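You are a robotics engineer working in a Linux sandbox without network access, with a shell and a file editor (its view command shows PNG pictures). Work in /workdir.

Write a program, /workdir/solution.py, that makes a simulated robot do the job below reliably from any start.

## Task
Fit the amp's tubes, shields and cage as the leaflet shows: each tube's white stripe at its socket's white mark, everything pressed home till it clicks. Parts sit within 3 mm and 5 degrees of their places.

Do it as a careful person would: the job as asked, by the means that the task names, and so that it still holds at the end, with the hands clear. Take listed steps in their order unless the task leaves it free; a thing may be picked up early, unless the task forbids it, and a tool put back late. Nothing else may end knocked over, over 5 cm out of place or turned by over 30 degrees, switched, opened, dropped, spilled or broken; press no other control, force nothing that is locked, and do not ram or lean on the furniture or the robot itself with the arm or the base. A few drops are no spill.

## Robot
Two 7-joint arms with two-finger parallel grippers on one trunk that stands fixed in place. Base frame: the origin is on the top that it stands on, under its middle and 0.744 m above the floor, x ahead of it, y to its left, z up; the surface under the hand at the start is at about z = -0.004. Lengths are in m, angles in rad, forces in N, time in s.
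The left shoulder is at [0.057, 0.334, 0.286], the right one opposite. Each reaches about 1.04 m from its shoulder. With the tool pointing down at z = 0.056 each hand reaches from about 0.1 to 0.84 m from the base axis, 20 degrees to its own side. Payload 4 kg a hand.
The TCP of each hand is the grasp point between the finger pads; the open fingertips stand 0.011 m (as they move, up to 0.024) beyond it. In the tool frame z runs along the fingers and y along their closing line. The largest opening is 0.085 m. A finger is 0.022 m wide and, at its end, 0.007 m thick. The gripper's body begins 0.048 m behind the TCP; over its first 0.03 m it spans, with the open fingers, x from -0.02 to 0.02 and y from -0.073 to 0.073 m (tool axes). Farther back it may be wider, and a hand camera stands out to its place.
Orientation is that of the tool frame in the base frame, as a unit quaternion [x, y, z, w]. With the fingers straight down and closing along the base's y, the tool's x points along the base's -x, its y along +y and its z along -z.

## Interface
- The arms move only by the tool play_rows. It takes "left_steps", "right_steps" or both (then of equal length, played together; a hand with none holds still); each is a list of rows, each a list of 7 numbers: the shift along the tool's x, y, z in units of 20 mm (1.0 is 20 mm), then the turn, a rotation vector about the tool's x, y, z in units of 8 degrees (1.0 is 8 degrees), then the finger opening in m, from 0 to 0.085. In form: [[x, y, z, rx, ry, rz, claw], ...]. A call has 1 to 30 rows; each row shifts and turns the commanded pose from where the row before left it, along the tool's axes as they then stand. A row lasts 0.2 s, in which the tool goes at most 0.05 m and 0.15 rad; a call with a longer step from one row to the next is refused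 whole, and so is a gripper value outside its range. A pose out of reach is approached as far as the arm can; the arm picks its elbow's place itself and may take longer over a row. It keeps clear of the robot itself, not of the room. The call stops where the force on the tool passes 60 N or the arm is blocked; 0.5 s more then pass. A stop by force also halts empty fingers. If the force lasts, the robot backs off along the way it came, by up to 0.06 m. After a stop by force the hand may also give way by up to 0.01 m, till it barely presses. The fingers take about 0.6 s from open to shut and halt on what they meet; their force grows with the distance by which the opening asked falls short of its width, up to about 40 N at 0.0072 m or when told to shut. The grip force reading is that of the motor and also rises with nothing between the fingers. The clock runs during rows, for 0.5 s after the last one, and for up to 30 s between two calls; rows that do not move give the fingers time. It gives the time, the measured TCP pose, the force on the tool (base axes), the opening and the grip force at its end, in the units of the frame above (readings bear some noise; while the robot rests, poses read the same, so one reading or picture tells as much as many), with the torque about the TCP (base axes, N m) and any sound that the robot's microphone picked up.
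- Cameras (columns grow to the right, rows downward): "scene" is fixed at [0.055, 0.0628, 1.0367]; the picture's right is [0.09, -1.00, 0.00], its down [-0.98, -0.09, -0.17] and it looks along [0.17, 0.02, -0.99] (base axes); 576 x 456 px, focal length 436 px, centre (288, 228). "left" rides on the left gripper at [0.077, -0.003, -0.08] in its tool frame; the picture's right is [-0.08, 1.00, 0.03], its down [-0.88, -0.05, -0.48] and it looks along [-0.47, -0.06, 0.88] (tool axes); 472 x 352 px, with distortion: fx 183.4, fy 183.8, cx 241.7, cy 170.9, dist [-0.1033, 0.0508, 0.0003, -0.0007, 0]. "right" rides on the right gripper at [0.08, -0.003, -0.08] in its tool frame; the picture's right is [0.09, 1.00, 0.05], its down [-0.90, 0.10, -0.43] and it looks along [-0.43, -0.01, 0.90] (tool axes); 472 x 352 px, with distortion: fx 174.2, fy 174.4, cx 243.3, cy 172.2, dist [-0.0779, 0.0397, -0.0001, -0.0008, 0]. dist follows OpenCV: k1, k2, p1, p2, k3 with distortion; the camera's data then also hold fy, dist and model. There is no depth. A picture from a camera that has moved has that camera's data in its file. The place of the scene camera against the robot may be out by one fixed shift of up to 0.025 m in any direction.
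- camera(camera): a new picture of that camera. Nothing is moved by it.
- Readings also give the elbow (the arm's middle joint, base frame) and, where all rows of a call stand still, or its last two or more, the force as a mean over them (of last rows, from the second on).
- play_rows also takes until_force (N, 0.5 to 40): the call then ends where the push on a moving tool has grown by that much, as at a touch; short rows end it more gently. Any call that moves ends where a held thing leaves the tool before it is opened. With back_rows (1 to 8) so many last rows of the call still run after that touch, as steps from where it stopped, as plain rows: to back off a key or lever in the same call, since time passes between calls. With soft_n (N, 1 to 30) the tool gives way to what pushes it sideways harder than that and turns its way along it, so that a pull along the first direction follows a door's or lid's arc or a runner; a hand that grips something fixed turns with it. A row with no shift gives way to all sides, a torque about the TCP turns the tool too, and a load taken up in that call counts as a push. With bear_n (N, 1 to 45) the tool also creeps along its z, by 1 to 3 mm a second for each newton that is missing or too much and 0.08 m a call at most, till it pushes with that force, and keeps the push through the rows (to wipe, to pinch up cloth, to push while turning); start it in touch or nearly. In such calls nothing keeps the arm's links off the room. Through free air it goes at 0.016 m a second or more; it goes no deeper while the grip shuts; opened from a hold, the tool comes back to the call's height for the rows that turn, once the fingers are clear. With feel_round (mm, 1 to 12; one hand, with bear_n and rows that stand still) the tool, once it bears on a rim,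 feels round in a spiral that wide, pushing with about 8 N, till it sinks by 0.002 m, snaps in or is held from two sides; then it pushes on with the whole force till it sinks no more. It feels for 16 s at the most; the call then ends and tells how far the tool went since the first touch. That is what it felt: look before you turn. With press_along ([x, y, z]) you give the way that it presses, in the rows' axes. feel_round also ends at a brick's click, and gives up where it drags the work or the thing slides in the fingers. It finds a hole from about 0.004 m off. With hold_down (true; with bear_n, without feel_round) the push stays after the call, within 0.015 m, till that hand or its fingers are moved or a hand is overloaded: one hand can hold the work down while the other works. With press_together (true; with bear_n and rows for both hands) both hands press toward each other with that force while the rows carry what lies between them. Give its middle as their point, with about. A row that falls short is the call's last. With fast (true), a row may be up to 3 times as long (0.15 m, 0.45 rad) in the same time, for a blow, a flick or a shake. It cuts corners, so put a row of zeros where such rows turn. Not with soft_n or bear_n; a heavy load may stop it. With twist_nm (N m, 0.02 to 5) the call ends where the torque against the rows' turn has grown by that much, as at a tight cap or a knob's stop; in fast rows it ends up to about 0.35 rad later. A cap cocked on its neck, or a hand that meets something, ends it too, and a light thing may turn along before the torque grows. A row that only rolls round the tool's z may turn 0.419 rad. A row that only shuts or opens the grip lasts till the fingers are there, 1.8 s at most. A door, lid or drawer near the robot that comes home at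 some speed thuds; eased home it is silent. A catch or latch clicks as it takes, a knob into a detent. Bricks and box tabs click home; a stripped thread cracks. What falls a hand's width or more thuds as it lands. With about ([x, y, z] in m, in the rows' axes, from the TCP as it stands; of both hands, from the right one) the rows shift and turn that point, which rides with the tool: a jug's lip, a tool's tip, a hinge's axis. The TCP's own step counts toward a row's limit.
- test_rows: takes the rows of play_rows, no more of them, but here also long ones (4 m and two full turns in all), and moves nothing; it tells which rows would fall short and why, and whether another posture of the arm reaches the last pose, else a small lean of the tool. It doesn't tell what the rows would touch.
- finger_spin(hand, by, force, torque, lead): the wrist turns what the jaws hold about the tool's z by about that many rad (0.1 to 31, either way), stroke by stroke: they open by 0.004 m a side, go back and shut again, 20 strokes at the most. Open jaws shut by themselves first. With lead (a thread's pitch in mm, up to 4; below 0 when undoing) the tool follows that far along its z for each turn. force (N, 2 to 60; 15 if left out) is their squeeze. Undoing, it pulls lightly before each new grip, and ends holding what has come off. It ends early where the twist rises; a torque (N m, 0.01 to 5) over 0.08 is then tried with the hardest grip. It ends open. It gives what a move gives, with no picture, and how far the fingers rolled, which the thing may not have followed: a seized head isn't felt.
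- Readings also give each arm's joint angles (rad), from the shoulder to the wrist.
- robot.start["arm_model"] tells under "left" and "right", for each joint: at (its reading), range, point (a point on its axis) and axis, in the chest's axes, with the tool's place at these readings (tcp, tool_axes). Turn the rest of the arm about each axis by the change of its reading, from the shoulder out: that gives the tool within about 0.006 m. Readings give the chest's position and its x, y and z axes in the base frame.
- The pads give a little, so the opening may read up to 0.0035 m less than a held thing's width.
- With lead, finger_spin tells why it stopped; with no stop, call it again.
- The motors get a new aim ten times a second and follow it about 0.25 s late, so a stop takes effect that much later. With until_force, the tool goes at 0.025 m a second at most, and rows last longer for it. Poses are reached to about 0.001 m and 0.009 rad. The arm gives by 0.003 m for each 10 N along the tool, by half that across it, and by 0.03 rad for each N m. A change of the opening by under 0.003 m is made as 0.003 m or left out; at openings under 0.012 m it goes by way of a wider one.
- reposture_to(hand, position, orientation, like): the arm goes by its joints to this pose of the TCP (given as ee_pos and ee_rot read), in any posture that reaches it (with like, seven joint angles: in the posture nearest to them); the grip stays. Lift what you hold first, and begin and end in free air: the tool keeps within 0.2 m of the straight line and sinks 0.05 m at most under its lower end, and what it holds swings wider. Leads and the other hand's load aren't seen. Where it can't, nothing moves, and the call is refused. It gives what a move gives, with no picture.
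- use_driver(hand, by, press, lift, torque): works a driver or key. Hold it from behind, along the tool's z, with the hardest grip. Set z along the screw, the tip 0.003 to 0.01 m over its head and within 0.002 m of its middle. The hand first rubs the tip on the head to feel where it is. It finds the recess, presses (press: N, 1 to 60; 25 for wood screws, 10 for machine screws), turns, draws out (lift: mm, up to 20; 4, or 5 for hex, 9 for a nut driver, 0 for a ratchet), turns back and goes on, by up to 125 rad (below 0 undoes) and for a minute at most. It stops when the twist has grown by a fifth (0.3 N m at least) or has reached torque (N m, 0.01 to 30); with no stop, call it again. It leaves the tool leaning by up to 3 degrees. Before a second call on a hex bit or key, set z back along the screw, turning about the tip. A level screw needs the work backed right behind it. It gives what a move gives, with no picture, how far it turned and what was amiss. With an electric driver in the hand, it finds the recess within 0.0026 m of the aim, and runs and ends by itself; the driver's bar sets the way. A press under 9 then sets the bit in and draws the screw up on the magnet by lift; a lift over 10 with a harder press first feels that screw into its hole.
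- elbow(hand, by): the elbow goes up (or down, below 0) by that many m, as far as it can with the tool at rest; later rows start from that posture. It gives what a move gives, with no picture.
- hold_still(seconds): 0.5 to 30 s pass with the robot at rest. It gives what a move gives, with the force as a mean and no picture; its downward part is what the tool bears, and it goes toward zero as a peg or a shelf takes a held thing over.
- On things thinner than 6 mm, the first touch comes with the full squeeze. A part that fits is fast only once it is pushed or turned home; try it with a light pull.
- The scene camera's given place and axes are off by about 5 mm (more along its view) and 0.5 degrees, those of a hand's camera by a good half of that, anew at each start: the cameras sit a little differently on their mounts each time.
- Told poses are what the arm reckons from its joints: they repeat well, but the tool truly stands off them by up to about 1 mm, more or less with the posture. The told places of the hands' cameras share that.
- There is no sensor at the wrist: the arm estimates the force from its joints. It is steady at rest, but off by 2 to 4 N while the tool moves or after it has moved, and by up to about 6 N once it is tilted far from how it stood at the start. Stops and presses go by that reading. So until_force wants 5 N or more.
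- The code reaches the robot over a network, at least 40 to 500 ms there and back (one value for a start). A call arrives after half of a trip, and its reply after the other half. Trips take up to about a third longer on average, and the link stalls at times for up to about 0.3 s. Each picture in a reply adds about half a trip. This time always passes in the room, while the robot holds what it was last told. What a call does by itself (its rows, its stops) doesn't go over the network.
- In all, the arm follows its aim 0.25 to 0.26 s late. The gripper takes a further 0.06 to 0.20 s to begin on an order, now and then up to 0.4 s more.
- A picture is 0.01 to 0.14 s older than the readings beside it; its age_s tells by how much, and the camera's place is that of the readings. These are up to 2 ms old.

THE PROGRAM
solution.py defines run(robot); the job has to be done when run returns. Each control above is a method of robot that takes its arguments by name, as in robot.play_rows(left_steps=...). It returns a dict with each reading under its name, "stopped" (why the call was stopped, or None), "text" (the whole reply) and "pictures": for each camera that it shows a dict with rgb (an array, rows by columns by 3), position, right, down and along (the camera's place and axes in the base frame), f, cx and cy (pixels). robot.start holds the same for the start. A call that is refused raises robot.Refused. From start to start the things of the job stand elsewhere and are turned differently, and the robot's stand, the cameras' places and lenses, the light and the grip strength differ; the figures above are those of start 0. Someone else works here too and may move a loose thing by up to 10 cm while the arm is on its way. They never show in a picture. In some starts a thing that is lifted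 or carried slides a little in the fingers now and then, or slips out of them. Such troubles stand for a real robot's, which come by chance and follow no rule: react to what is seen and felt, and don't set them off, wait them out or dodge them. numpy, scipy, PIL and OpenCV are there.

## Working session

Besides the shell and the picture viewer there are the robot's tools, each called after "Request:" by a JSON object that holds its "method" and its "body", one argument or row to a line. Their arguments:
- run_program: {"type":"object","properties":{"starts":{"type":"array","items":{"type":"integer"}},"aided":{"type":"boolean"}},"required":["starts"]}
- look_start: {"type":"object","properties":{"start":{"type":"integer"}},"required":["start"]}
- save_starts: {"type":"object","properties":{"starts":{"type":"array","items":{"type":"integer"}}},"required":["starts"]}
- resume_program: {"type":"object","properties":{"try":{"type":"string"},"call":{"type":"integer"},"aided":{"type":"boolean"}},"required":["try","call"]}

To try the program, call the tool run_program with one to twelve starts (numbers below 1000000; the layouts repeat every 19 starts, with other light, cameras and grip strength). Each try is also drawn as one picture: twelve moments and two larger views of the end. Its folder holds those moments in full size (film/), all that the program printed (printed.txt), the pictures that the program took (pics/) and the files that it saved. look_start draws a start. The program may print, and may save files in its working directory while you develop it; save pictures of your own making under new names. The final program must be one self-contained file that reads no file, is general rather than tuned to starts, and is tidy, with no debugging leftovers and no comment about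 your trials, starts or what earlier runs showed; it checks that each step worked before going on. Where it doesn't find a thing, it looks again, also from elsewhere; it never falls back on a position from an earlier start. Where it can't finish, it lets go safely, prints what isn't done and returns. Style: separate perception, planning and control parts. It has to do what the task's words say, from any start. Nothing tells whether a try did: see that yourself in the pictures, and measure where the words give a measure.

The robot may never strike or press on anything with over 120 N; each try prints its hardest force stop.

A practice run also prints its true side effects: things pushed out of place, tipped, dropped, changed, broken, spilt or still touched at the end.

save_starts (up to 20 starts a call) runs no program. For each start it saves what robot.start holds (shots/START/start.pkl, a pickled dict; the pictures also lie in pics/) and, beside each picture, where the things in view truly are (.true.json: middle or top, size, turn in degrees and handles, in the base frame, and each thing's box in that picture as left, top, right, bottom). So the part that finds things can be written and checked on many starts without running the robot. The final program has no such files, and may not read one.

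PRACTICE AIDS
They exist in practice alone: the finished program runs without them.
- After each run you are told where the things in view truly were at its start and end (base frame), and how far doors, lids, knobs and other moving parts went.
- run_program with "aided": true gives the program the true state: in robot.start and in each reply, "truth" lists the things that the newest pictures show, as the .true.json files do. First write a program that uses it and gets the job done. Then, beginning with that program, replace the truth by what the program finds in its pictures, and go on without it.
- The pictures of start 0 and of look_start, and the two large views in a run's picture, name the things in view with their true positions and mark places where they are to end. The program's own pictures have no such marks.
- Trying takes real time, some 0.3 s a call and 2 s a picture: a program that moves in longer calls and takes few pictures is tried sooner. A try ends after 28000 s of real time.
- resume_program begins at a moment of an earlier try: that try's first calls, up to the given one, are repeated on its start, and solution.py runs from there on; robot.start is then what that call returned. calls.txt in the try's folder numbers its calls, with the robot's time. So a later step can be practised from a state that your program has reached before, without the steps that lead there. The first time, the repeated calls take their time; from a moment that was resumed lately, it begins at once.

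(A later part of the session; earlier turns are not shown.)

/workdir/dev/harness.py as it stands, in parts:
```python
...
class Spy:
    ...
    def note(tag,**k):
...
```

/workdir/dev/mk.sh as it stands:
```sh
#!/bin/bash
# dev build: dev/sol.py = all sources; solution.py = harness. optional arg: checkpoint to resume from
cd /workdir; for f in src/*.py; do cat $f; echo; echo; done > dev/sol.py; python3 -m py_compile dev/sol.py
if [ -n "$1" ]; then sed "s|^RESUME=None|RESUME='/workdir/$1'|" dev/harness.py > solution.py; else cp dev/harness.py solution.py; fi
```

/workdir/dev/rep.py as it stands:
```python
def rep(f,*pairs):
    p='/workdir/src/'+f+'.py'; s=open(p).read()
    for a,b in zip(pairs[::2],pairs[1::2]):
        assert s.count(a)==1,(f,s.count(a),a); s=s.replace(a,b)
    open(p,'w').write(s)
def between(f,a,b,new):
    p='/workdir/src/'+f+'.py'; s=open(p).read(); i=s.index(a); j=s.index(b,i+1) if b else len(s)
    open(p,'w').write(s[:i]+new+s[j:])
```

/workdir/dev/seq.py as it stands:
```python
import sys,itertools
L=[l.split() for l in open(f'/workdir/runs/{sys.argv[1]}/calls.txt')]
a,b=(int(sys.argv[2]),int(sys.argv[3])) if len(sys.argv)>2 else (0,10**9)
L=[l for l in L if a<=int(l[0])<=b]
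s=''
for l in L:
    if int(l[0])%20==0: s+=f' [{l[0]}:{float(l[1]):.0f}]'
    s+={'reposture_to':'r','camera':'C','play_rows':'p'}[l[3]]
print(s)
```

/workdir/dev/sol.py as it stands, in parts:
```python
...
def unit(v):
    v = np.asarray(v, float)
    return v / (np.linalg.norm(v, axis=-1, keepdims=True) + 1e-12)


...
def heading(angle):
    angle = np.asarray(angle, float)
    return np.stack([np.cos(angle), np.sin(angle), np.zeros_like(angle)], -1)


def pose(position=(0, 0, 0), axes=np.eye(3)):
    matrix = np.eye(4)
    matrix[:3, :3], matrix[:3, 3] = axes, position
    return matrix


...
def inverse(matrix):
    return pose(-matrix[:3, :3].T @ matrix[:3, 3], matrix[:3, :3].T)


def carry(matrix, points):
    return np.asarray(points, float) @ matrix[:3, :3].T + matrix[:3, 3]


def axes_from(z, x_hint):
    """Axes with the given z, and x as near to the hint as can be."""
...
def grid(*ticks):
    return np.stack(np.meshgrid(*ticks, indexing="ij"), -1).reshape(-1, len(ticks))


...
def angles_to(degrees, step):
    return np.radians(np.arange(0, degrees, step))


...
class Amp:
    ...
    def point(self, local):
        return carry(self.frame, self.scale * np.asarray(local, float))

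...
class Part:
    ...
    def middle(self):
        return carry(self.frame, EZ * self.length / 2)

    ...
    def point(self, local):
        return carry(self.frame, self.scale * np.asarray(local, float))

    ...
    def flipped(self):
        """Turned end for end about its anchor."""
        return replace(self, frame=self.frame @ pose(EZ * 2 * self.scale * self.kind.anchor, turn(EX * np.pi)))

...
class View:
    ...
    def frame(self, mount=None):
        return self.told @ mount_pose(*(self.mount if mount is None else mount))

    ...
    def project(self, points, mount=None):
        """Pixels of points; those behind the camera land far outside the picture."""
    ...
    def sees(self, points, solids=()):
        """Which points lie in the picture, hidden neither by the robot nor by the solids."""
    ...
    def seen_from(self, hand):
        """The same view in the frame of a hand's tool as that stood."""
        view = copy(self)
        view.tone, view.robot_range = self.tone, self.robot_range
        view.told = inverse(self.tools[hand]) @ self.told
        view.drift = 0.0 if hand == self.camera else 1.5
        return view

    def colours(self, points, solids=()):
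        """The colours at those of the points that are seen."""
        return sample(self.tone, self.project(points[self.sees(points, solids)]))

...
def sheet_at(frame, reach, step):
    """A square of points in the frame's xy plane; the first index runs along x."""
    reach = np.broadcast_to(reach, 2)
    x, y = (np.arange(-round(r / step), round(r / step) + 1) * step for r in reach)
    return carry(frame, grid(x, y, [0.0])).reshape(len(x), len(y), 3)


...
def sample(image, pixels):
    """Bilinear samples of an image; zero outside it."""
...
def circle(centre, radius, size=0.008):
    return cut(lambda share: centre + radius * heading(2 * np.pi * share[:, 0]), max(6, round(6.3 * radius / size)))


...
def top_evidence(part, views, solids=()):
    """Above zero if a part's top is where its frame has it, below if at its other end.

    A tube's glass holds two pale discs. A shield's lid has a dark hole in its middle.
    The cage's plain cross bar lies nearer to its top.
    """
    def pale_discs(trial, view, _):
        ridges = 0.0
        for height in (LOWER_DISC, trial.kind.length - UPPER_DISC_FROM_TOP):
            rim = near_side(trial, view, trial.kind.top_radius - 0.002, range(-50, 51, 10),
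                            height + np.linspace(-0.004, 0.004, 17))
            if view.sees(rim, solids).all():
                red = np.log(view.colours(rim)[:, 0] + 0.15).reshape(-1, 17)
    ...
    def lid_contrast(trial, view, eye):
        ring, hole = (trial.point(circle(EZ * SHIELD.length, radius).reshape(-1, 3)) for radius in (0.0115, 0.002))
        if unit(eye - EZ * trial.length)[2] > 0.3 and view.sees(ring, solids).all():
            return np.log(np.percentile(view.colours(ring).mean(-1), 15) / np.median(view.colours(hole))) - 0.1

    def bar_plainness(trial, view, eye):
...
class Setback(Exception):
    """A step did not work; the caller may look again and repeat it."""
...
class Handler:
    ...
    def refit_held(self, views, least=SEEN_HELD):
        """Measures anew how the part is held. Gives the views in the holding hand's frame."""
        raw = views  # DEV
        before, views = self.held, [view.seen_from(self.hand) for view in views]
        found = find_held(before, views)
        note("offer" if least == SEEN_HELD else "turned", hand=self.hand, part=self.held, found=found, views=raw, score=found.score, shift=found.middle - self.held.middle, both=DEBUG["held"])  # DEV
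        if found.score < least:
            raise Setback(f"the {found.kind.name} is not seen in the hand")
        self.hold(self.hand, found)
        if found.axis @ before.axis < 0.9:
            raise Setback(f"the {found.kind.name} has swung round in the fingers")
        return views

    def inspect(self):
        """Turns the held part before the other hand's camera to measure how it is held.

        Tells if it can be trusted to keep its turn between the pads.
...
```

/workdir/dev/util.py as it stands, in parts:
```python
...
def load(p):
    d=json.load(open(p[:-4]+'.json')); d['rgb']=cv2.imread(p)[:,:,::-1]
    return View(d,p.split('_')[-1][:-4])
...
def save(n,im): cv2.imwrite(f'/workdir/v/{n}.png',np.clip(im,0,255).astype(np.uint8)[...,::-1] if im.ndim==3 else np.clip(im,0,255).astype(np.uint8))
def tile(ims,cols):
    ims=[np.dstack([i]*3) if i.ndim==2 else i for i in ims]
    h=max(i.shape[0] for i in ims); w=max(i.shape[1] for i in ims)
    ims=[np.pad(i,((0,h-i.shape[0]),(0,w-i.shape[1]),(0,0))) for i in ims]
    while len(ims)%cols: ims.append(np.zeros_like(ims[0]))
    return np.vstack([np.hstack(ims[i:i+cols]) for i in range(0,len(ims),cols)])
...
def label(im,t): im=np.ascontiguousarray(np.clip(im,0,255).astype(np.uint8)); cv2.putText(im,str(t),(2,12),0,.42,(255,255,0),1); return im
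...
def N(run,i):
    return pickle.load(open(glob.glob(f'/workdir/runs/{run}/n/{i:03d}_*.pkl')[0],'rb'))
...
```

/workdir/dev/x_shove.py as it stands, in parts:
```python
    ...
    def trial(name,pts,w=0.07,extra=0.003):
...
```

```bash
cd /workdir && dev/mk.sh; for s in 70 75 79; do echo == $s; python3 dev/seq.py 033_start$s 560 1700 | fold -w 220; done; cat src/c_view.py | sed -n 1,150p
```

```text
== 70
 [560:1305]rppppppprCrrrCrrCrrC [580:1357]prrCpppppprrrrCrrCCr [600:1399]rCCppppppprprrrCpCpC [620:1433]pCrCpCrCpCrCpCrrrrCr [640:1489]rrCCppCppppppppppppp [660:1512]rrrprprCrCrCrrCrrrCr [680:1570]rrCrrrCrrprrCppppppr [7
00:1621]rrrCpCpCpCpCpCpCpCpC [720:1643]rCrrprrrCrrCCrCCpppp [740:1693]ppprprrCrrCCrCCppppp [760:1729]pprprrrCpCpCrCpCrCpC [780:1761]rCpCrCrrrrrCrrrCCppC [800:1819]ppppppppppppCppppppp [820:1842]pppppppppppppppppppp [840:
1866]ppprpprrrCpCpCpCrCpC [860:1899]pCrCpCrCrrrrrCrrrCCp [880:1964]pCppppppppppppprrprp [900:1993]rrrCrCrCrrCrCrrCrrCp [920:2046]rrCpppppprrrrCpCpCpC [940:2091]pCpCpCrCpCpCrrrrCrrC [960:2139]CppCpppppppppppprprp [980:217
5]rCrrCrrCrrrCrrCrrrCr [1000:2228]rCprCpppppprrCrCCrCC [1020:2266]ppppppprprrrrrCpCpCp [1040:2305]CpCpCpCrrrrrCrCCppCp [1060:2344]pppppppprprrprCrrCrr [1080:2374]CrrrCrrCrrCrrrCrrrpr [1100:2448]rCpppppprprrpprCrCrC [1120
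:2486]rrCrrCrCrrCrCrCrrrCr [1140:2523]CrCrrCrrCrCrCrCrrCrC [1160:2563]rCrCrrrCrCrrCrrprrrC [1180:2624]pppppprrrrrCrrrrCCrr [1200:2667]rrCCppppppprprrrrrrC [1220:2712]pCpCpCpCrCpCrrrrrrrC [1240:2752]rCCppCppCpprprrCrrCr [
1260:2789]CrprrrrrCpCpCpCrCpCp [1280:2822]CrrrrrCrrCCppCppCppr [1300:2869]prrpprprCrCrrCrrCrrC [1320:2911]rrCrrCrrCrCrrCrrCrCr [1340:2939]CrrCrCrCrCrCrCrCrCrC [1360:2988]rrCrrCrCprCpppppprrr [1380:3052]rCrCCrrCCppppppprr
rr [1400:3089]rrCrCrrCrprrrrCpCpCp [1420:3129]CpCpCpCrrrrrCrCCppCp [1440:3163]pppppppppprprrprrCrr [1460:3194]CrCrrCrCrrCprrrCpppp [1480:3246]pprrrrrCrrCCprpprrCr [1500:3304]CCrrCCppppppprprrrCp [1520:3338]CpCpCpCrCpCrrr
rCrrrC [1540:3380]CppCpprrprrCrrCCppCp [1560:3426]ppppppprprprCrCrCrpp
== 75
 [560:1350]CprCpppppprrrrrCrrrC [580:1394]CrCCppppppprprrCpCpC [600:1444]rCpCrCpCrCpCrCrrprrr [620:1482]rrrCrrrCCrCCpppppppr [640:1530]rprrrrrCrrCCrCCppppp [660:1575]pprprrrCpCpCrCpCrCpC [680:1615]rCpCrCrrrrCrrrCCppCp [7
00:1668]pppppppppprrprprCrrC [720:1711]rrCrrCrCrrCprCpppppp [740:1765]rrrrCrrrCCrrCCpppppp [760:1813]prprrrrrprpprCrCrrCr [780:1865]CrrCrCrrCrrCrrCrCrCr [800:1900]rCrrrrCrCrrCrCrrCrCr [820:1946]rrCrCrrCrrCrCrCrrCrC [840:
1998]rCrCprrCpppppprrrCrr [860:2057]rrrCCrrCCppppppprprr [880:2105]rrCpCpCpCpCrCpCrrrrr [900:2148]rCrrrCCppCpppppppprp [920:2193]rrprCrCrCrrrrrCrrrCr [940:2249]CrCrrrrprrrCpppppprr [960:2320]rCrrCCrrCCppppppprpr [980:236
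0]rrrrrrCpCpCpCpCpCpCr [1000:2401]rrrrrCrCCppCppCpprpr [1020:2445]rCrCrCrprrrCpCpCpCrC [1040:2490]pprprrprCrCrCrrCrrCr [1060:2548]CrrrCrCrrCrCrCrCrrrC [1080:2589]rrCrrCrrrCrrrCrCrCrC [1100:2644]rrCrrCrCrCrrrCrCrCpr [1120
:2696]CpppppprrrrCrrrCCrrC [1140:2751]CppppppprprrrCpCpCpC [1160:2795]rCpCpCrrrrCrCCppCppp [1180:2838]pppppppppppppppppppp [1200:2864]pppppppppppppppppppp [1220:2890]pppppppppppCpprprrCr [1240:2931]rCrCrprrrCpCpCpprprp [
1260:2985]rCrCrrCrCrrCrCrrCrCr [1280:3022]rCrrCrCrCrrrCrCrrCrr [1300:3060]CrrrCrCrrCrCrrCrrCrC [1320:3094]rCrrrCrCrCrrCprrCppp [1340:3168]ppprrCrrCCprrrpprrCr [1360:3227]CCrCCppppppprprrrrpp [1380:3268]rprCrCrrCrCrrCrCrr
Cr [1400:3309]rCrrCrCrCrCrrrCrrCrr [1420:3352]CrrCrrrCrCrrrCrCrrCr [1440:3391]rCrCrCrrrCrCrrCrrrrC [1460:3469]rrrprrCpppppprrrrrCr [1480:3521]rCCrCCppppppprprrrrr [1500:3570]CpCpCpCrCpCpCrrrrrrC [1520:3618]rrCCppCppppppr
prprCr [1540:3670]CrCrrCrCrCrCrprrCppp [1560:3733]ppprrrrrCrCCrCCppppp [1580:3780]pprrprrrCpCpCpCrCpCp [1600:3817]CrrrrCrrrCCppCpppppp [1620:3874]pppppprrprprCrCrCprp
== 79
 [560:1250]pppppprprrrprpprCrCr [580:1293]rCrrCrrrCrCrCrCrrCrC [600:1322]rCrCrrCrCrrCrCrrrCrC [620:1353]rrrCrrCrrCrrCrCrCrCr [640:1403]rCrCrrCrprrrrCpppppp [660:1469]rrCrrCCprrpprrrCrrCC [680:1516]rCCppppppprprrrrrrCp [7
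00:1554]CpCpCpCpCrCrrrrrCrCC [720:1586]ppCpppppppppppppprpr [740:1615]prCrrCrCrrrCrrrCrrrC [760:1657]rrrrrrCrrrrrprrrCppp [780:1714]ppprrprpprCrCrrrCrrC [800:1754]rrCrCrCrrCrrCrCrCrCr [820:1793]rrCrCrrCrCrrrCrCrrrC [840:
1823]rrCrrCrrCrCrCrrCrrCr [860:1872]rCrpprCrrCrrCrCrrCrC [880:1935]rCrCrrCrrCrCrrCrrrCr [900:1982]rCrrCrrCrrrCrrCrrrCr [920:2020]CrCrCrCrrCrrCrrCrppr [940:2110]CrCrCrCrrrCrCrrCrCrr [960:2140]CrCrrCrrCrrrCrrCrrCr [980:218
4]CrrCrrCrCrrCrrCrCrCr [1000:2236]rCrrCrrCrpprCrCrrrCr [1020:2314]rCrrrCrCrCrCrrCrrCrC [1040:2351]rrCrrCrCrrCrrCrrCrrC [1060:2379]rrrCrrCrrCrrCrCrCrrC [1080:2426]rrCrrCprrCpppppprrrC [1100:2505]rrrrCCprrpprrCrrrrCC [1120
:2546]rCCppppppprrrprrrrrr [1140:2591]CpCpCpCpCrCpCrrrrrCr [1160:2638]CCppCppCpprprrCrrCrC [1180:2683]rprrrrCpCpCpCpCrCpCr [1200:2717]rrrrCrrCCppCppCpprrp [1220:2756]rrrpppprCrCrCrrrCprr [1240:2814]rCpppppprrrrCrrrrCCr [
1260:2865]CCppppppprrrrrCrrCrC [1280:2909]rprrrrrrCpCpCpCrCpCp [1300:2941]CrrrrrCrCCppCppppppp [1320:2975]ppppppprprprCrrCrrCr [1340:3014]rCrCrCrCprrCpppppprr [1360:3068]rrrrCrCCrrrCCppppppp [1380:3104]rprrrCpCpCpCpCpCpC
rr [1400:3139]rrCrCCppCppppppppppp [1420:3170]pppppppppppppppppppp [1440:3190]ppppppppppppprprprCr [1460:3223]CrrCprp
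# ======================================================================================
# Perception: pictures
# ======================================================================================

@lru_cache(64)
def mount_pose(*values):
    return pose(values[:3], turn(values[3:]))


class View:
    """A picture with its camera. `mount` corrects the told place of the camera.

    `drift` is how many pixels the whole picture may be off against the frame that it is used in.
    """

    def __init__(self, data, camera, mount=None):
        self.camera, self.tools, self.blockers = camera, {}, np.empty((0, 4))
        self.drift = 0.0
        self.rgb = np.asarray(data["rgb"])[..., :3].astype(np.uint8)
        axes = np.column_stack([data["right"], data["down"], data["along"]])
        self.told = pose(data["position"], Rotation.from_matrix(axes).as_matrix())
        self.mount = np.zeros(6) if mount is None else mount
        self.focal = np.array([data["f"], data.get("fy", data["f"])], float)
        self.centre = np.array([data["cx"], data["cy"]], float)
        self.dist = np.array(data.get("dist", np.zeros(5)), float)

    def frame(self, mount=None):
        return self.told @ mount_pose(*(self.mount if mount is None else mount))

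    @property
    def eye(self):
        return self.frame()[:3, 3]

    def project(self, points, mount=None):
        """Pixels of points; those behind the camera land far outside the picture."""
        local = carry(inverse(self.frame(mount)), points)
        depth = np.maximum(local[..., 2], 1e-4)
        x, y = (np.clip(local[..., i] / depth, -4, 4) for i in (0, 1))
        k1, k2, p1, p2, k3 = self.dist
        r2 = np.minimum(x * x + y * y, 5.0)
        gain = 1 + r2 * (k1 + r2 * (k2 + r2 * k3))
        bent = np.stack([x * gain + 2 * p1 * x * y + p2 * (r2 + 2 * x * x),
                         y * gain + 2 * p2 * x * y + p1 * (r2 + 2 * y * y)], -1)
        return np.where(local[..., 2:] > 0.01, bent * self.focal + self.centre, -1e3)

    def rays(self, pixels):
        matrix = np.array([[self.focal[0], 0, self.centre[0]],
                           [0, self.focal[1], self.centre[1]], [0, 0, 1]])
        flat = cv2.undistortPointsIter(np.asarray(pixels, float).reshape(-1, 1, 2), matrix, self.dist,
                                       None, None, (cv2.TERM_CRITERIA_COUNT, 30, 0))[:, 0]
        return unit(np.column_stack([flat, np.ones(len(flat))])) @ self.frame()[:3, :3].T

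    def inside(self, pixels, border=2):
        return ((pixels > border) & (pixels < np.array(self.rgb.shape[1::-1]) - 1 - border)).all(-1)

    @cached_property
    def robot_range(self):
        """For each pixel the distance to the robot's own arms and hands, or 9 m."""
        rows, columns = self.rgb.shape[:2]
        pixels = grid(np.arange(0.5, rows, 2), np.arange(0.5, columns, 2))[:, ::-1]
        rays = self.rays(pixels).astype(np.float32)
        nearest = np.full(len(rays), 9, np.float32)
        for ball in self.blockers:
            offset, radius = ball[:3] - self.eye, ball[3] + 0.002
            distance = np.linalg.norm(offset)
            if distance > radius + 0.002:
                hit = rays @ np.float32(offset) > np.sqrt(distance ** 2 - radius ** 2)
                nearest[hit] = np.minimum(nearest[hit], distance - radius)
        nearest = cv2.morphologyEx(nearest.reshape(-1, (columns + 1) // 2), cv2.MORPH_OPEN, disc(4))
        return cv2.resize(nearest, (columns, rows), interpolation=cv2.INTER_NEAREST)

    def sees(self, points, solids=()):
        """Which points lie in the picture, hidden neither by the robot nor by the solids."""
        pixels = self.project(points)
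        seen = self.inside(pixels) & (sample(self.robot_range, pixels) > np.linalg.norm(points - self.eye, axis=-1))
        if len(solids) and seen.any():
            low, high = points[seen].min(0), points[seen].max(0)
            shares = np.linspace(0, 1, 12)
            path = self.eye + shares[:, None] * ((low + high) / 2 - self.eye)
            cone = shares * np.linalg.norm(high - low) / 2 + np.linalg.norm(path[1] - path[0]) / 2
            for solid in solids:
                if (solid.distance(path) < cone).any():
                    seen[seen] = ~solid.hides(self.eye, points[seen])
        return seen

    @cached_property
    def tone(self):
        """The picture's colours as multiples of the bench top's, which removes cast and exposure."""
        bench = grid(np.arange(0, 0.56, 0.01), np.arange(-0.48, 0.5, 0.01), [0.0])
        pixels = self.project(bench[self.sees(bench)])
        colours = sample(self.rgb, pixels) if len(pixels) > 100 else self.rgb.reshape(-1, 3)
        colours = colours.astype(np.float32) + 2
        level = colours.mean(1, keepdims=True)
        return (self.rgb.astype(np.float32) + 2) / (np.median(colours / level, axis=0) * np.median(level))

    def seen_from(self, hand):
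        """The same view in the frame of a hand's tool as that stood."""
        view = copy(self)
        view.tone, view.robot_range = self.tone, self.robot_range
        view.told = inverse(self.tools[hand]) @ self.told
        view.drift = 0.0 if hand == self.camera else 1.5
        return view

    def colours(self, points, solids=()):
        """The colours at those of the points that are seen."""
        return sample(self.tone, self.project(points[self.sees(points, solids)]))

    def plan_view(self, sheet, solids=()):
        """The colours at the points of a sheet, and which of them are seen."""
        return sample(self.tone, self.project(sheet)), self.sees(sheet, solids)


def sheet_at(frame, reach, step):
    """A square of points in the frame's xy plane; the first index runs along x."""
    reach = np.broadcast_to(reach, 2)
    x, y = (np.arange(-round(r / step), round(r / step) + 1) * step for r in reach)
    return carry(frame, grid(x, y, [0.0])).reshape(len(x), len(y), 3)


def disc(radius):
    return cv2.getStructuringElement(cv2.MORPH_ELLIPSE, (2 * radius + 1,) * 2)


def blur(image, sigma):
    return cv2.GaussianBlur(np.float32(image), (0, 0), sigma)


def correlate(image, kernel):
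    return cv2.filter2D(np.float32(image), -1, np.float32(kernel), borderType=cv2.BORDER_CONSTANT)


def peaks(image, spacing, floor):
    """Indices of the local maxima above the floor, the highest first."""
    found = np.argwhere((image == ndimage.maximum_filter(image, 2 * spacing + 1)) & (image > floor))
    return found[np.argsort(-image[tuple(found.T)])]


def summit(before, middle, after):
    """Offset of the top of a parabola through three neighbouring values."""
    return np.clip(0.5 * (after - before) / np.maximum(2 * middle - before - after, 1e-9), -1, 1)


def sample(image, pixels):
    """Bilinear samples of an image; zero outside it."""
    shape = pixels.shape[:-1]
    flat = pixels.reshape(-1, 2).astype(np.float32)
    count = len(flat)
    flat = np.vstack([flat, np.zeros((-count % 512 or 512, 2), np.float32)]).reshape(-1, 512, 2)
    values = cv2.remap(image, flat, None, cv2.INTER_LINEAR)
    return values.reshape((-1,) + image.shape[2:])[:count].reshape(shape + image.shape[2:])
```

```bash
cd /workdir && cat >> dev/util.py <<'EOF'
def pic_of(run):
    """call number -> picture path, for runs of the final"""
    n=lambda p:int(os.path.basename(p).split('_')[0])
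    fs=[f for f in sorted(glob.glob(f'/workdir/runs/{run}/pics/*.png'),key=n) if n(f)>0]
    cs=[int(l.split()[0]) for l in open(f'/workdir/runs/{run}/calls.txt') if l.split()[3]=='camera']
    assert len(fs)==len(cs),(len(fs),len(cs))
    return dict(zip(cs,fs))
EOF
cat > dev/pics.py <<'EOF'
import sys
exec(open('/workdir/dev/util.py').read())
w=int(sys.argv[1]); ims=[]
for spec in sys.argv[2:]:
    run,a,b=spec.split(':'); P=pic_of(run)
    ims+=[label(cv2.resize(cv2.imread(f)[:,:,::-1],(w,w*352//472),interpolation=cv2.INTER_AREA)*1.4,f'{run[-2:]} c{c} {f[-9]}') for c,f in P.items() if int(a)<=c<=int(b)]
save('a',tile(ims,1900//w)); print(len(ims))
EOF
python3 dev/pics.py 315 033_start70:1166:1180 033_start70:1240:1249 033_start75:933:952 033_start75:1006:1016
```

```text
17
```

View /workdir/v/a.png

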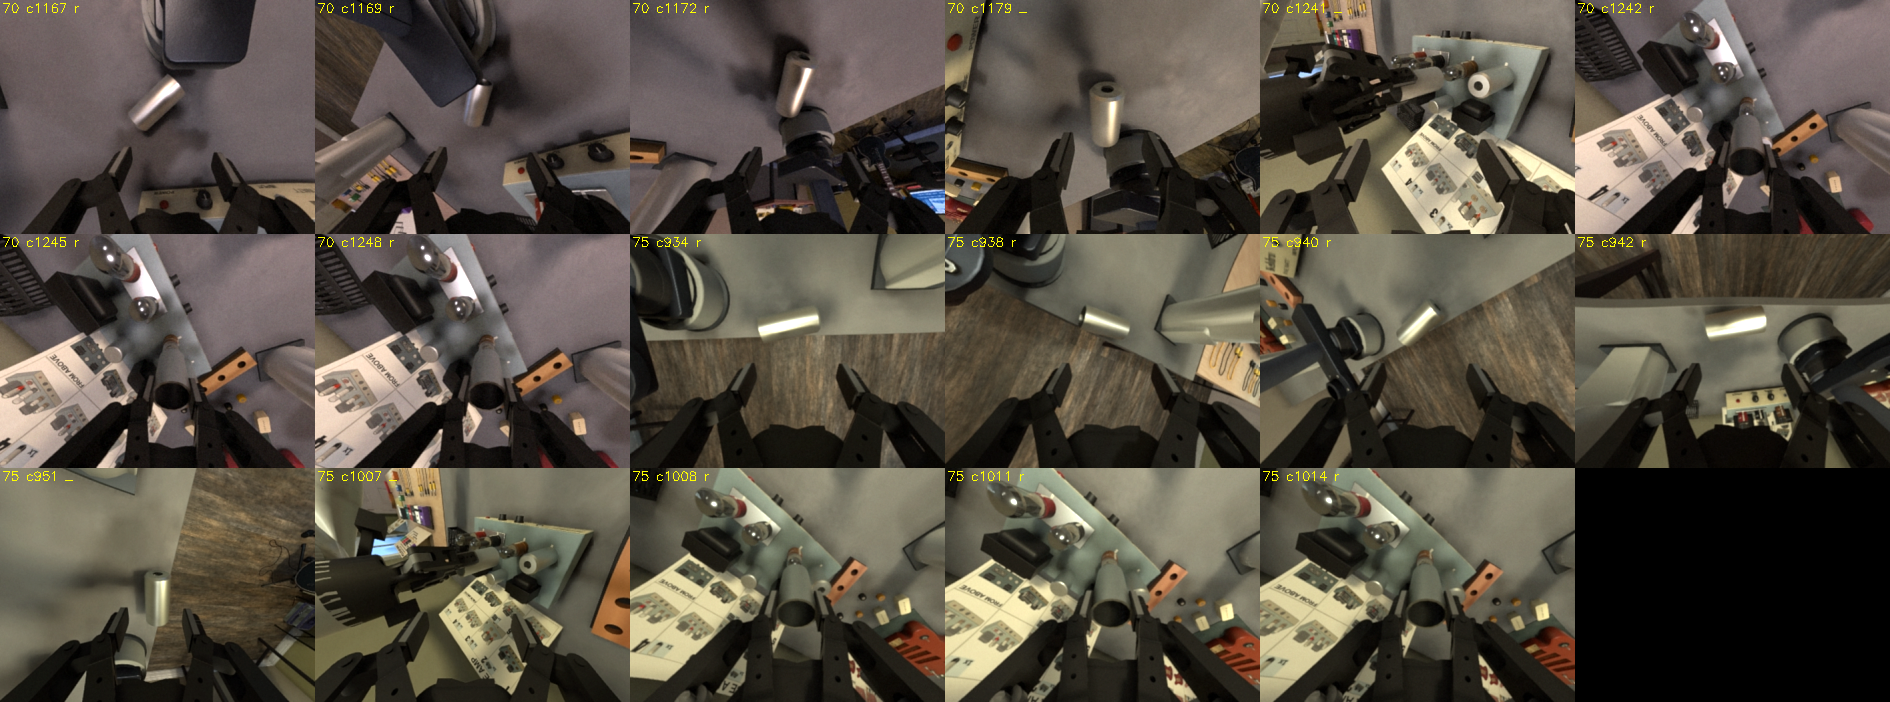

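```bash
cd /workdir && cat src/g_held.py && cat > dev/t_ends.py <<'EOF'
exec(open('/workdir/dev/util.py').read())
out=[]
for d in sorted(glob.glob('/workdir/runs/02[1-9]_*')+glob.glob('/workdir/runs/030_*')):
    run=d.split('/')[-1]
    if not os.path.exists(d+'/log.txt'): continue
    pend=[]
    for l in open(d+'/log.txt'):
        w=l.split()
        if len(w)<7 or not w[0].isdigit(): continue
        if w[5]=='examine': pend=[]
        if w[6]=='shield' and w[5] in('examine','confirm','offer','turned','hold'): pend.append((int(w[0]),w[5]))
        if w[5]=='verify' and w[6]=='shield':
            last={t:i for i,t in pend}
            for t,i in last.items():
                try: k=N(run,i)
                except Exception as e: continue
                vs=k['views']; p=k.get('found',k['part'])
                for v in vs: v.drift=getattr(v,'drift',0)
                if 'hand' in k: vs=[v.seen_from(k['hand']) for v in vs]
                for v in vs: v.tone=np.float16(v.tone); v.robot_range=np.float16(v.robot_range); v.rgb=np.broadcast_to(np.uint8(0),v.rgb.shape[:2]+(0,))
                keep=[v for v in vs if abs(unit(v.eye-p.middle)@p.axis)>0.3]
                if keep: out.append((f'{run}/{i}',t,p,keep,k.get('screens',())))
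            pend=[]
print(len(out),sum(len(o[3]) for o in out))
pickle.dump(out,open('/workdir/dev/ends.pkl','wb'))
EOF
python3 dev/t_ends.py; ls -la dev/ends.pkl
```

```text
# ======================================================================================
# Perception: parts in a hand, and the tubes' stripes
# ======================================================================================

PADS = EZ * 0.014
SEEN_HELD = 0.26


def between_pads(way):
    """The freedoms of a thing that slides and swings between the pads."""
    return [slide(EX * way), slide(EZ * way), pivot(PADS, EY * 0.16)]


def fit_held(part, views):
    """A held part fitted to views, all in the tool frame."""
    freedoms = between_pads(0.008) + [slide(EY * 0.0015), pivot(PADS, EX * 0.04)]
    if part.kind is CAGE or abs(part.axis[2]) < 0.9:
        freedoms.append(pivot(PADS, EZ * 0.04))
    return fit_part(part, freedoms, views, (), (1.0, 0.4, 0.15))


def find_held(part, views):
    """The same for a part that may have swung round between the pads by any angle."""
    def fresh():
        return [copy(view) for view in views]

    near = fit_held(part, fresh())
    DEBUG["held"] = near.score, 0  # DEV
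    if near.score < 0.42:
        guesses = [part.moved(pose(EZ * out) @ expm(pivot(PADS, EY * angle)))
                   for angle in angles_to(360, 12) for out in (0, 0.008)]
        swung = sorted((fit_part(guess, between_pads(0.012), fresh(), (), (1.0, 0.5)) for guess in guesses),
                       key=lambda guess: -guess.score)
        far = max((fit_held(guess, fresh()) for guess in swung[:5]), key=lambda guess: guess.score)
        DEBUG["held"] = near.score, far.score  # DEV
        part = far if far.score > max(near.score, 0.31) + 0.12 else part
    return fit_held(part, views)


def slid_by(part, before, after):
    """How far a part held by its top has slid out between two views of that hand's own camera.

    The light on it changes as the hand turns, so only the directions of its edges are compared.
    """
    def edge_directions(view, reach):
        sheet = sheet_at(pose(carry(part.frame, EZ * (part.length - 0.022)), axes_from(EX, EZ)),
                         (reach, 0.8 * part.radius), step)
        along, across = np.gradient(np.log(blur(sample(view.tone, before.project(sheet)).mean(-1), 1.2) + 0.1))
        rise = along + 1j * across
        doubled = rise ** 2 / (np.abs(rise) ** 2 + 0.02 ** 2)
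        return np.float32(np.dstack([doubled.real, doubled.imag]))

    step, most = 0.0004, 0.012
    match = cv2.matchTemplate(edge_directions(after, 0.036 + most), edge_directions(before, 0.036), cv2.TM_CCORR_NORMED)
    DEBUG["slid"] = match.ravel()  # DEV
    return step * match.argmax() - most


def steadied(part, view):
    """A view of a held part, moved along with the part if that had slid elsewhere at the time."""
    view = copy(view)
    view.drift = 0.0
    stayed = fit_part(part, [slide(0.0005 * way) for way in (EX, EY)], [view])
    slid = fit_part(part, between_pads(0.006) + [slide(EY * 0.0005)], [view], (), (1.0, 0.4, 0.15))
    if slid.score > stayed.score + 0.1:
        view.told = part.frame @ inverse(slid.frame) @ view.told
    return view


def centred(tube, view):
    """The tube, shifted across a view so that it lies midway between the flanks of its base."""
    across = unit(np.cross(EZ, carry(inverse(tube.frame), view.eye)))
    shifts = np.arange(-30, 31) * 0.0001
    flanks = []
    for side in (-1, 1):
        places = grid(np.linspace(PINS + 0.0025, BASE_TOP - 0.0025, 9), side * (tube.kind.radius + 0.0003) + shifts)
        tone = sample(view.tone, view.project(tube.point(places @ [EZ, across]))).reshape(9, -1, 3)
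        rise = np.median(np.linalg.norm(ndimage.gaussian_filter1d(tone, 3, axis=1, order=1), axis=-1), axis=0)
        peak = np.argmax(rise * np.exp(-0.5 * (shifts / 0.0018) ** 2))
        mass = (np.maximum(rise - 0.4 * rise[peak], 0) + 1e-9) * (np.abs(shifts - shifts[peak]) < 0.0012)
        flanks.append(np.average(shifts, weights=mass))
    DEBUG["flanks"] = flanks  # DEV
    trust = 1 / (1 + ((flanks[1] - flanks[0]) / 0.0016) ** 4)
    return replace(tube, frame=tube.frame @ pose(tube.scale * trust * np.mean(flanks) * across))


def stripe_middle(white, near, radius):
    """The degree midway between the stripe's edges in a profile round a base, and how well their distance suits."""
    rise, edges = ndimage.gaussian_filter1d(white, 2, order=1, mode="wrap"), []
    for side in (-1, 1):
        degrees = near + 9 * side + np.arange(-8, 9)
        steepness = -side * rise[degrees % 360]
        peak = 1 + steepness[1:-1].argmax()
        edges.append(degrees[peak] + summit(*steepness[peak - 1:peak + 2]))
    return np.mean(edges), 1 / (1 + ((np.radians(edges[1] - edges[0]) * radius - STRIPE_WIDTH) / 0.0007) ** 4)


def stripe_angle(tube, views, solids=()):
    """The angle about the tube's axis from its -x to the white stripe; None if it isn't seen.

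    A highlight on the base looks like the stripe but moves with the viewpoint, so each spot counts
    with the lesser of what its two best views show.
    """
    angles, radius = angles_to(360, 1), tube.kind.radius + 0.001
    places = grid(angles, (0.0145, 0.016, 0.026, 0.0275, 0.029, 0.0305))
    local = (radius * heading(places[:, 0]) + places[:, 1:] * EZ).reshape(360, -1, 3)
    facing, whites = [], []
    for view in views:
        points = centred(tube, view).point(local)
        whites.append(np.median(sample(view.tone, view.project(points)).min(-1), axis=1))
        toward = unit(carry(inverse(tube.frame), view.eye) * [1, 1, 0])
        facing.append(np.where(view.sees(points, solids).all(1), heading(angles) @ toward, 0))
    level = np.log(ndimage.uniform_filter1d(whites, 7, mode="wrap") + 0.1)
    ridges = ndimage.uniform_filter1d(level, 9, mode="wrap") - np.maximum(np.roll(level, 17, 1), np.roll(level, -17, 1))
    order = np.argsort(facing, axis=0)[-2:]
    facing, ridges = (np.take_along_axis(np.array(values), order, 0) for values in (facing, ridges))
    evidence = np.where(facing.min(0) > 0.35, ridges.min(0), 0)
    peak = evidence.argmax()
    DEBUG["stripe"] = evidence[peak], np.roll(evidence, -peak)[20:-20].max()  # DEV
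    if evidence[peak] < 0.15:
        return None
    middles, trust = np.array([stripe_middle(whites[k], peak, radius) for k in order[:, peak]]).T
    DEBUG["stripes"] = middles - 180, facing[:, peak], trust, order[:, peak]  # DEV
    return np.radians(np.average(middles, weights=trust * facing[:, peak] ** 6) - 180)


def off_flats(tube):
    """The angle about a held tube's axis from the nearest flats of its glass to the pads.

    The glass is faceted, with an edge under the stripe. Gripped near edges, it may roll onto flats at any time.
    """
    return np.arctan2(tube.frame[1, 1], tube.frame[1, 0]) % FACET - FACET / 2
298 627
-rw-r--r-- 1 agent agent 837291655 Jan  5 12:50 dev/ends.pkl
```

```bash
cd /workdir && cat > dev/t_ends2.py <<'EOF'
exec(open('/workdir/dev/util.py').read())
D=pickle.load(open('/workdir/dev/ends.pkl','rb')); out=[]
for name,t,p,vs,scr in D:
    for v in vs:
        v=copy(v); v.tone=np.float32(v.tone); v.robot_range=np.float32(v.robot_range)
        for top,q in ((1,p),(0,p.flipped())):
            end=q.frame@pose(EZ*q.length); c=unit(carry(inverse(end),v.eye))[2]
            if c>0.25:
                f=pose(end[:3,3],axes_from(q.axis,v.eye-end[:3,3]))
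                sh=sheet_at(f,0.024*q.scale,0.0008*q.scale)
                out.append(dict(name=name,tag=t,top=top,cos=c,px=v.focal[0]*0.001/np.linalg.norm(v.eye-end[:3,3]),im=sample(v.tone,v.project(sh)),seen=v.sees(sh,scr),own=v.drift==0))
pickle.dump(out,open('/workdir/dev/ends2.pkl','wb'))
import random; random.seed(1)
rows=[]
for t in ('examine','confirm','offer','turned','hold'):
    for top in (1,0):
        a=[o for o in out if o['tag']==t and o['top']==top]; print(t,top,len(a),sum(o['seen'][20:41,20:41].all() for o in a))
        if not a: continue
        a=sorted(random.sample(a,min(len(a),40)),key=lambda o:o['cos'])
        ims=[label(cv2.resize(np.clip(o['im']*110,0,255),(92,92)),f"{t[:2]}{top} {o['cos']:.1f}"+'x'*(not o['seen'][20:41,20:41].all())) for o in a]
        ims+=[ims[0]*0]*(-len(ims)%20); rows+=ims
save('a',tile(rows,20))
EOF
python3 dev/t_ends2.py
```

```text
examine 1 64 64
examine 0 57 56
confirm 1 7 7
confirm 0 39 39
offer 1 219 219
offer 0 45 45
turned 1 71 48
turned 0 0 0
hold 1 76 76
hold 0 0 0
```

View /workdir/v/a.png

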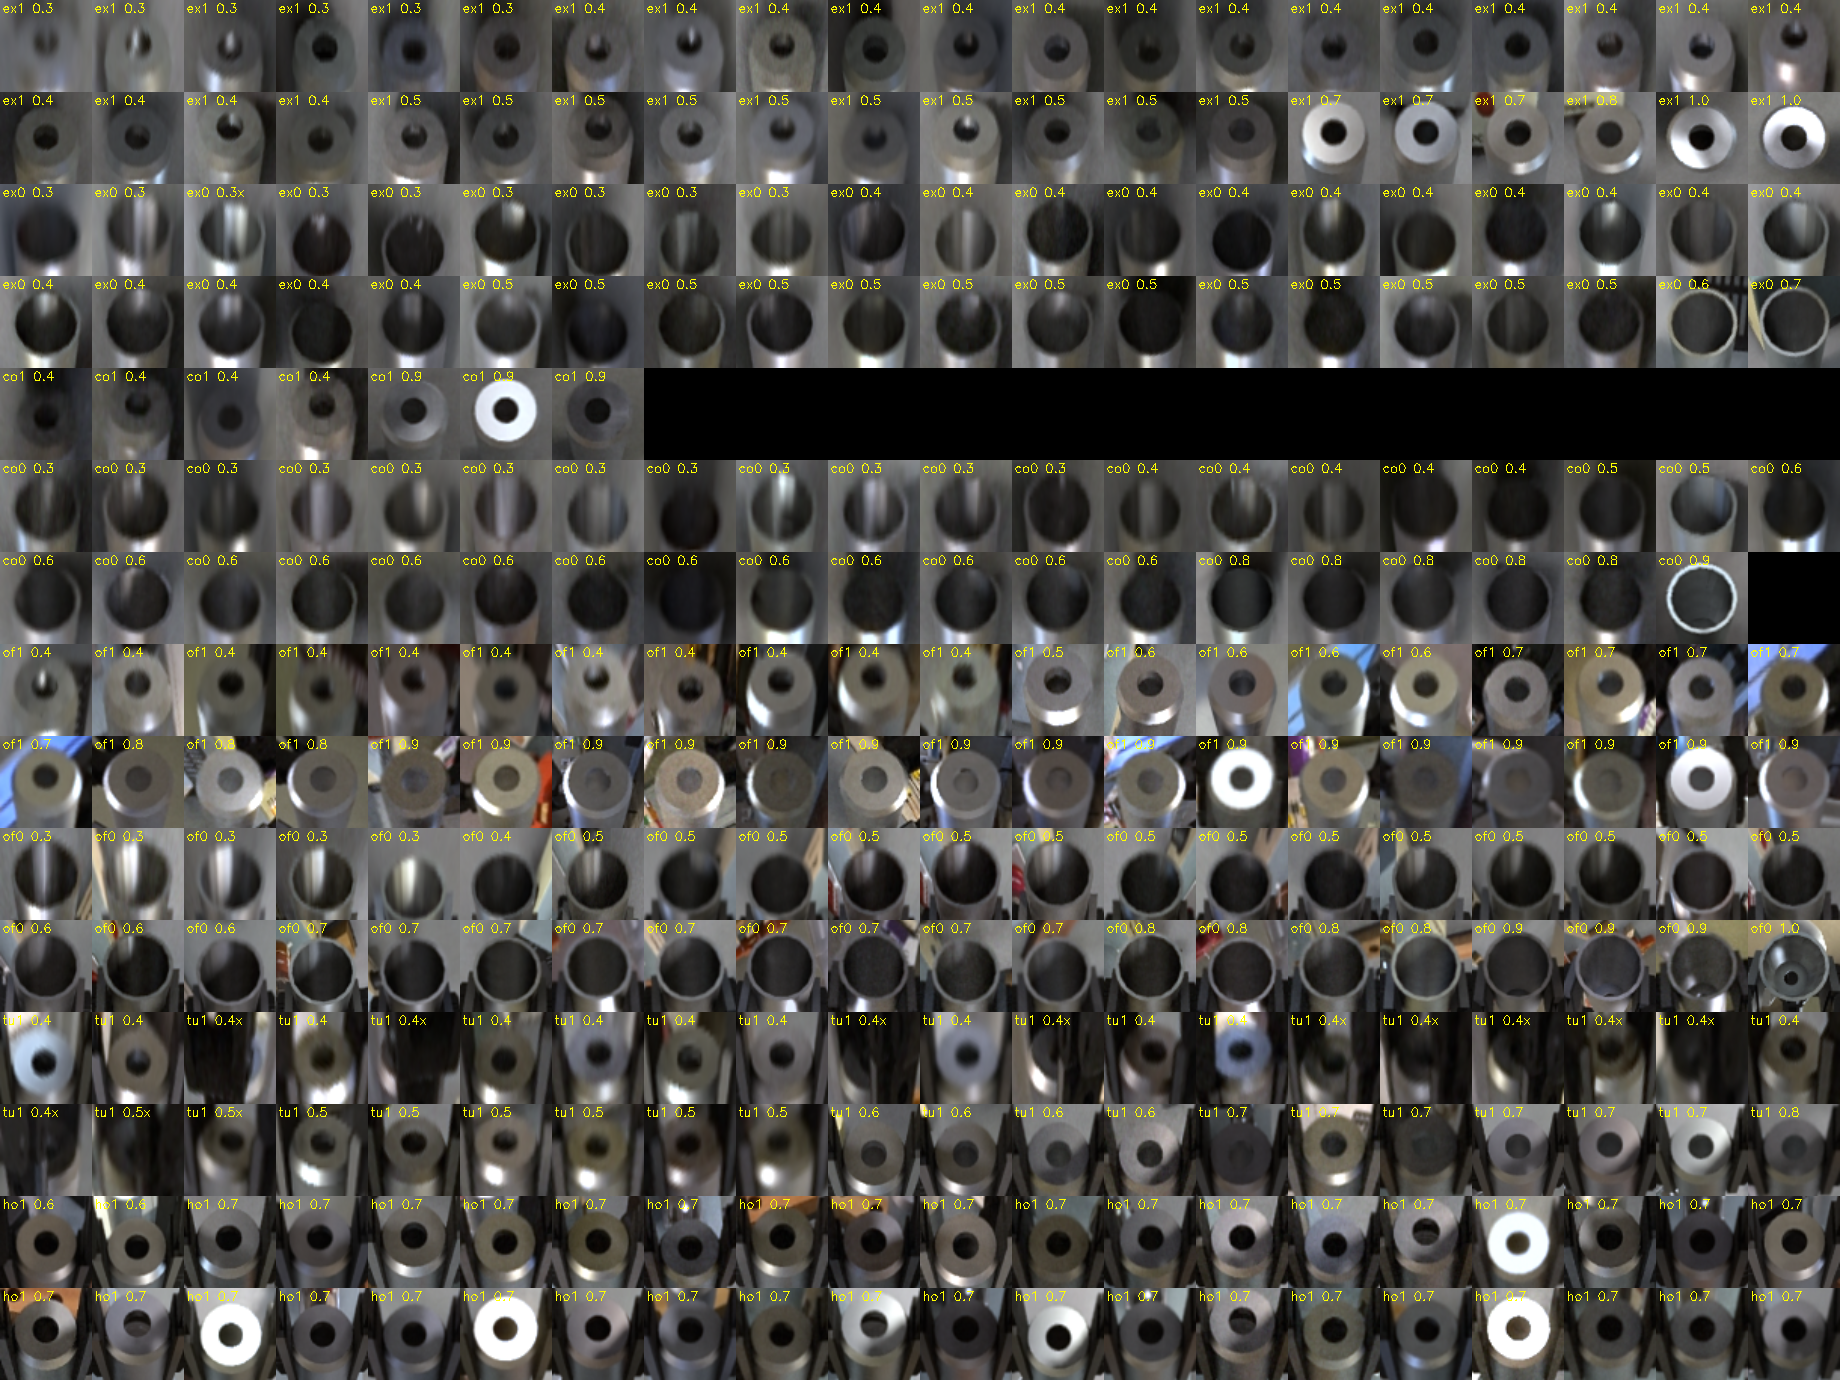

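```bash
cd /workdir && cat > dev/t_ends3.py <<'EOF'
exec(open('/workdir/dev/util.py').read())
D=[o for o in pickle.load(open('/workdir/dev/ends2.pkl','rb')) if o['seen'][15:46,15:46].all() and o['cos']>0.28]
def step(o,r0,r1,pct,rx=0.005,ry=0.002):
    L=np.log(o['im'].mean(-1)+0.08).astype(np.float32)
    c=grid(np.arange(-rx,rx+1e-6,0.001),np.arange(-ry,ry+1e-6,0.001))
    h=heading(angles_to(360,15))[:,:2]
    f=lambda r:sample(L,((c[:,None]+r*h)/0.0008+30)[...,::-1])
    return np.percentile(f(r1)-f(r0),pct,axis=1).max()
top=np.array([o['top'] for o in D])==1; tag=np.array([o['tag'] for o in D]); cos=np.array([o['cos'] for o in D])
for pct in (25,35,50):
    a=np.array([step(o,0.0045,0.009,pct) for o in D]); b=np.array([step(o,0.013,0.0175,pct) for o in D])
    for nm,x in (('hole',a),('mouth',b),('d',a-0.4*np.maximum(b,0))):
        print(pct,nm,'lid',np.percentile(x[top],[0,1,5,20,50,95,99,100]).round(2),'open',np.percentile(x[~top],[0,1,5,20,50,95,99,100]).round(2))
    x=a-0.4*np.maximum(b,0)
    print([(D[i]['tag'],D[i]['top'],round(cos[i],2),round(float(x[i]),2)) for i in np.nonzero((x>0)!=top)[0]])
EOF
python3 dev/t_ends3.py
```

```text
25 hole lid [-0.03  0.02  0.08  0.35  0.74  1.74  2.17  2.48] open [-0.42 -0.38 -0.27 -0.16 -0.09  0.02  0.07  0.1 ]
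25 mouth lid [-0.89 -0.54 -0.39 -0.17 -0.03  0.09  0.16  0.21] open [-0.07  0.    0.11  0.28  0.55  1.03  1.23  1.61]
25 d lid [-0.08 -0.02  0.07  0.34  0.74  1.74  2.17  2.48] open [-0.75 -0.6  -0.51 -0.45 -0.33 -0.11 -0.04  0.02]
[('offer', 1, np.float64(0.85), -0.02), ('offer', 1, np.float64(0.85), -0.03), ('examine', 0, np.float64(0.31), 0.02), ('offer', 1, np.float64(0.88), -0.01), ('offer', 1, np.float64(0.85), -0.02), ('offer', 1, np.float64(0.89), -0.08), ('offer', 1, np.float64(0.89), -0.0), ('offer', 1, np.float64(0.89), -0.03), ('offer', 1, np.float64(0.89), -0.01), ('offer', 1, np.float64(0.9), -0.01)]
35 hole lid [-0.02  0.03  0.12  0.39  0.85  1.84  2.23  2.56] open [-0.36 -0.32 -0.22 -0.11 -0.05  0.06  0.12  0.16]
35 mouth lid [-0.37 -0.29 -0.18 -0.06  0.01  0.17  0.23  0.38] open [0.02 0.11 0.25 0.49 0.75 1.16 1.29 1.66]
35 d lid [-0.08 -0.05  0.06  0.36  0.85  1.84  2.23  2.56] open [-0.74 -0.64 -0.52 -0.44 -0.37 -0.12 -0.03 -0.01]
[('offer', 1, np.float64(0.85), -0.04), ('offer', 1, np.float64(0.85), -0.05), ('offer', 1, np.float64(0.85), -0.06), ('offer', 1, np.float64(0.89), -0.08), ('offer', 1, np.float64(0.89), -0.02), ('offer', 1, np.float64(0.89), -0.05), ('offer', 1, np.float64(0.89), -0.0), ('offer', 1, np.float64(0.89), -0.01), ('offer', 1, np.float64(0.89), -0.0), ('offer', 1, np.float64(0.9), -0.05)]
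50 hole lid [0.01 0.07 0.16 0.42 1.   1.95 2.27 2.7 ] open [-0.28 -0.24 -0.15 -0.07 -0.    0.18  0.27  0.41]
50 mouth lid [-0.24 -0.14 -0.06  0.    0.07  0.27  0.39  0.55] open [0.23 0.26 0.46 0.7  0.96 1.36 1.44 1.85]
50 d lid [-0.08 -0.04  0.08  0.4   0.96  1.94  2.25  2.7 ] open [-0.8  -0.68 -0.55 -0.46 -0.4  -0.12  0.    0.11]
[('offer', 1, np.float64(0.85), -0.04), ('offer', 1, np.float64(0.85), -0.04), ('examine', 0, np.float64(0.31), 0.11), ('offer', 1, np.float64(0.85), -0.04), ('offer', 1, np.float64(0.89), -0.08), ('offer', 1, np.float64(0.89), -0.01), ('offer', 1, np.float64(0.89), -0.05), ('offer', 0, np.float64(0.99), 0.02), ('offer', 1, np.float64(0.9), -0.04)]
```

```bash
cd /workdir && rm dev/ends.pkl && cat > /tmp/e.py <<'EOF'
exec(open('dev/rep.py').read())
rep('e_parts','''        ring, hole = (trial.point(circle(EZ * SHIELD.length, radius).reshape(-1, 3)) for radius in (0.0115, 0.002))
        if unit(eye - EZ * trial.length)[2] > 0.3 and view.sees(ring, solids).all():
            return np.log(np.percentile(view.colours(ring).mean(-1), 15) / np.median(view.colours(hole))) - 0.1
''','''        middles = grid(np.arange(-5, 6) * 0.001, np.arange(-2, 3) * 0.001, [SHIELD.length]) @ axes_from(EZ, eye).T
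        rings = trial.point([middles[:, None] + radius * heading(angles_to(360, 15))
                             for radius in (0.0045, 0.009, 0.013, 0.0175)])
        if unit(eye - EZ * trial.length)[2] > 0.25 and view.sees(rings[1], solids).all():
            light = np.log(sample(view.tone, view.project(rings)).mean(-1) + 0.08)
            hole, mouth = np.percentile(light[1::2] - light[::2], 35, axis=-1).max(-1)
            return hole - 0.4 * max(mouth, 0)
''','''A shield's lid has a dark hole in its middle.
''','''A shield has a small dark hole in its lid and a wide one at its foot.
''')
rep('t_hands','''            raise Setback(f"the {found.kind.name} has swung round in the fingers")
''','''            raise Setback(f"the {found.kind.name} has swung round in the fingers")
        note("ends", value=top_evidence(found, views), both=DEBUG["ends"]) if found.kind is SHIELD else None  # DEV
        if found.kind is SHIELD and top_evidence(found, views) < -0.15:
            self.patience = 0
            raise Setback("the shield is held by the wrong end")
''')
EOF
python3 /tmp/e.py; grep -n "circle(" src/*.py; cat dev/t_show.py | head -30; cat src/d_amp.py | grep -n "^def " 
```

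```text
src/cc_edges.py:15:def circle(centre, radius, size=0.008):
src/cc_edges.py:29:            arcs = circle(height * EZ, radius)
src/cc_edges.py:40:    arcs = circle(EZ * near, np.sqrt(1 - near ** 2), 0.006 / radius) @ axes_from(toward, EX).T
exec(open('/workdir/dev/util.py').read())
import time
from multiprocessing import Pool
np.set_printoptions(precision=2)
def mk(n):
    j=Job(_R(n)); b=pickle.load(open(f'/workdir/dev/bench_{n}.pkl','rb')); b.mistaken=[]; j.scout.bench=b; return j
def parked(j,hand):
    place = np.array([0.38, 0.4 if hand == "left" else -0.4, 0.36]); m=j.body.mover(hand,j.scout.solids())
    return replace(j.body.stance(hand),posture=reachable(m,[pose(place,DOWN)])[0])
def one(n):
    j=mk(n); B=j.scout.bench; amp=B.amp; P={h:parked(j,h) for h in HANDS}; out=[]
    for kind in (PREAMP,RECTIFIER,CAGE):
        p=Part(kind,amp.scale,pose()); g=next(top_grasps(p,[0])); held=p.moved(inverse(g.tool))
        if kind is CAGE: B.seated=[Part(k,amp.scale,pose(amp.point(pl),amp.frame[:3,:3])) for k,pl in STEPS[:-1]]; B.loose=[]
        for h in HANDS:
            H=replace(P[h],width=g.width,load=part_balls(held)); t=time.time()
            sh=next(plan_showings(held,H,P[other(h)],j.scout.solids(),amp.bench),None)
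            if not sh: out.append(f'{n} {kind.name} {h} NONE'); continue
            (tool,q),(vt,vq)=sh
            out.append(' '.join(map(str,(n,kind.name[:3],h[0],held.moved(tool).frame[:3,3],tool[:3,2],vt[:3,2],'%.3f %.3f %.1fs'%(H.arm.leverage(q)[0],P[other(h)].arm.leverage(vq)[0],time.time()-t)))))
    return '\n'.join(out)
if __name__=='__main__':
  with Pool(2) as P:
    for s in P.imap(one,map(int,sys.argv[1:])): print(s)
5:def warmth(tone):
10:def redness(tone):
14:def spot_amp(view):
46:def sight_socket(view, amp, index, reach):
73:def socket_offset(view, amp, first_empty):
82:def calibrate(views, amp, mounts):
```

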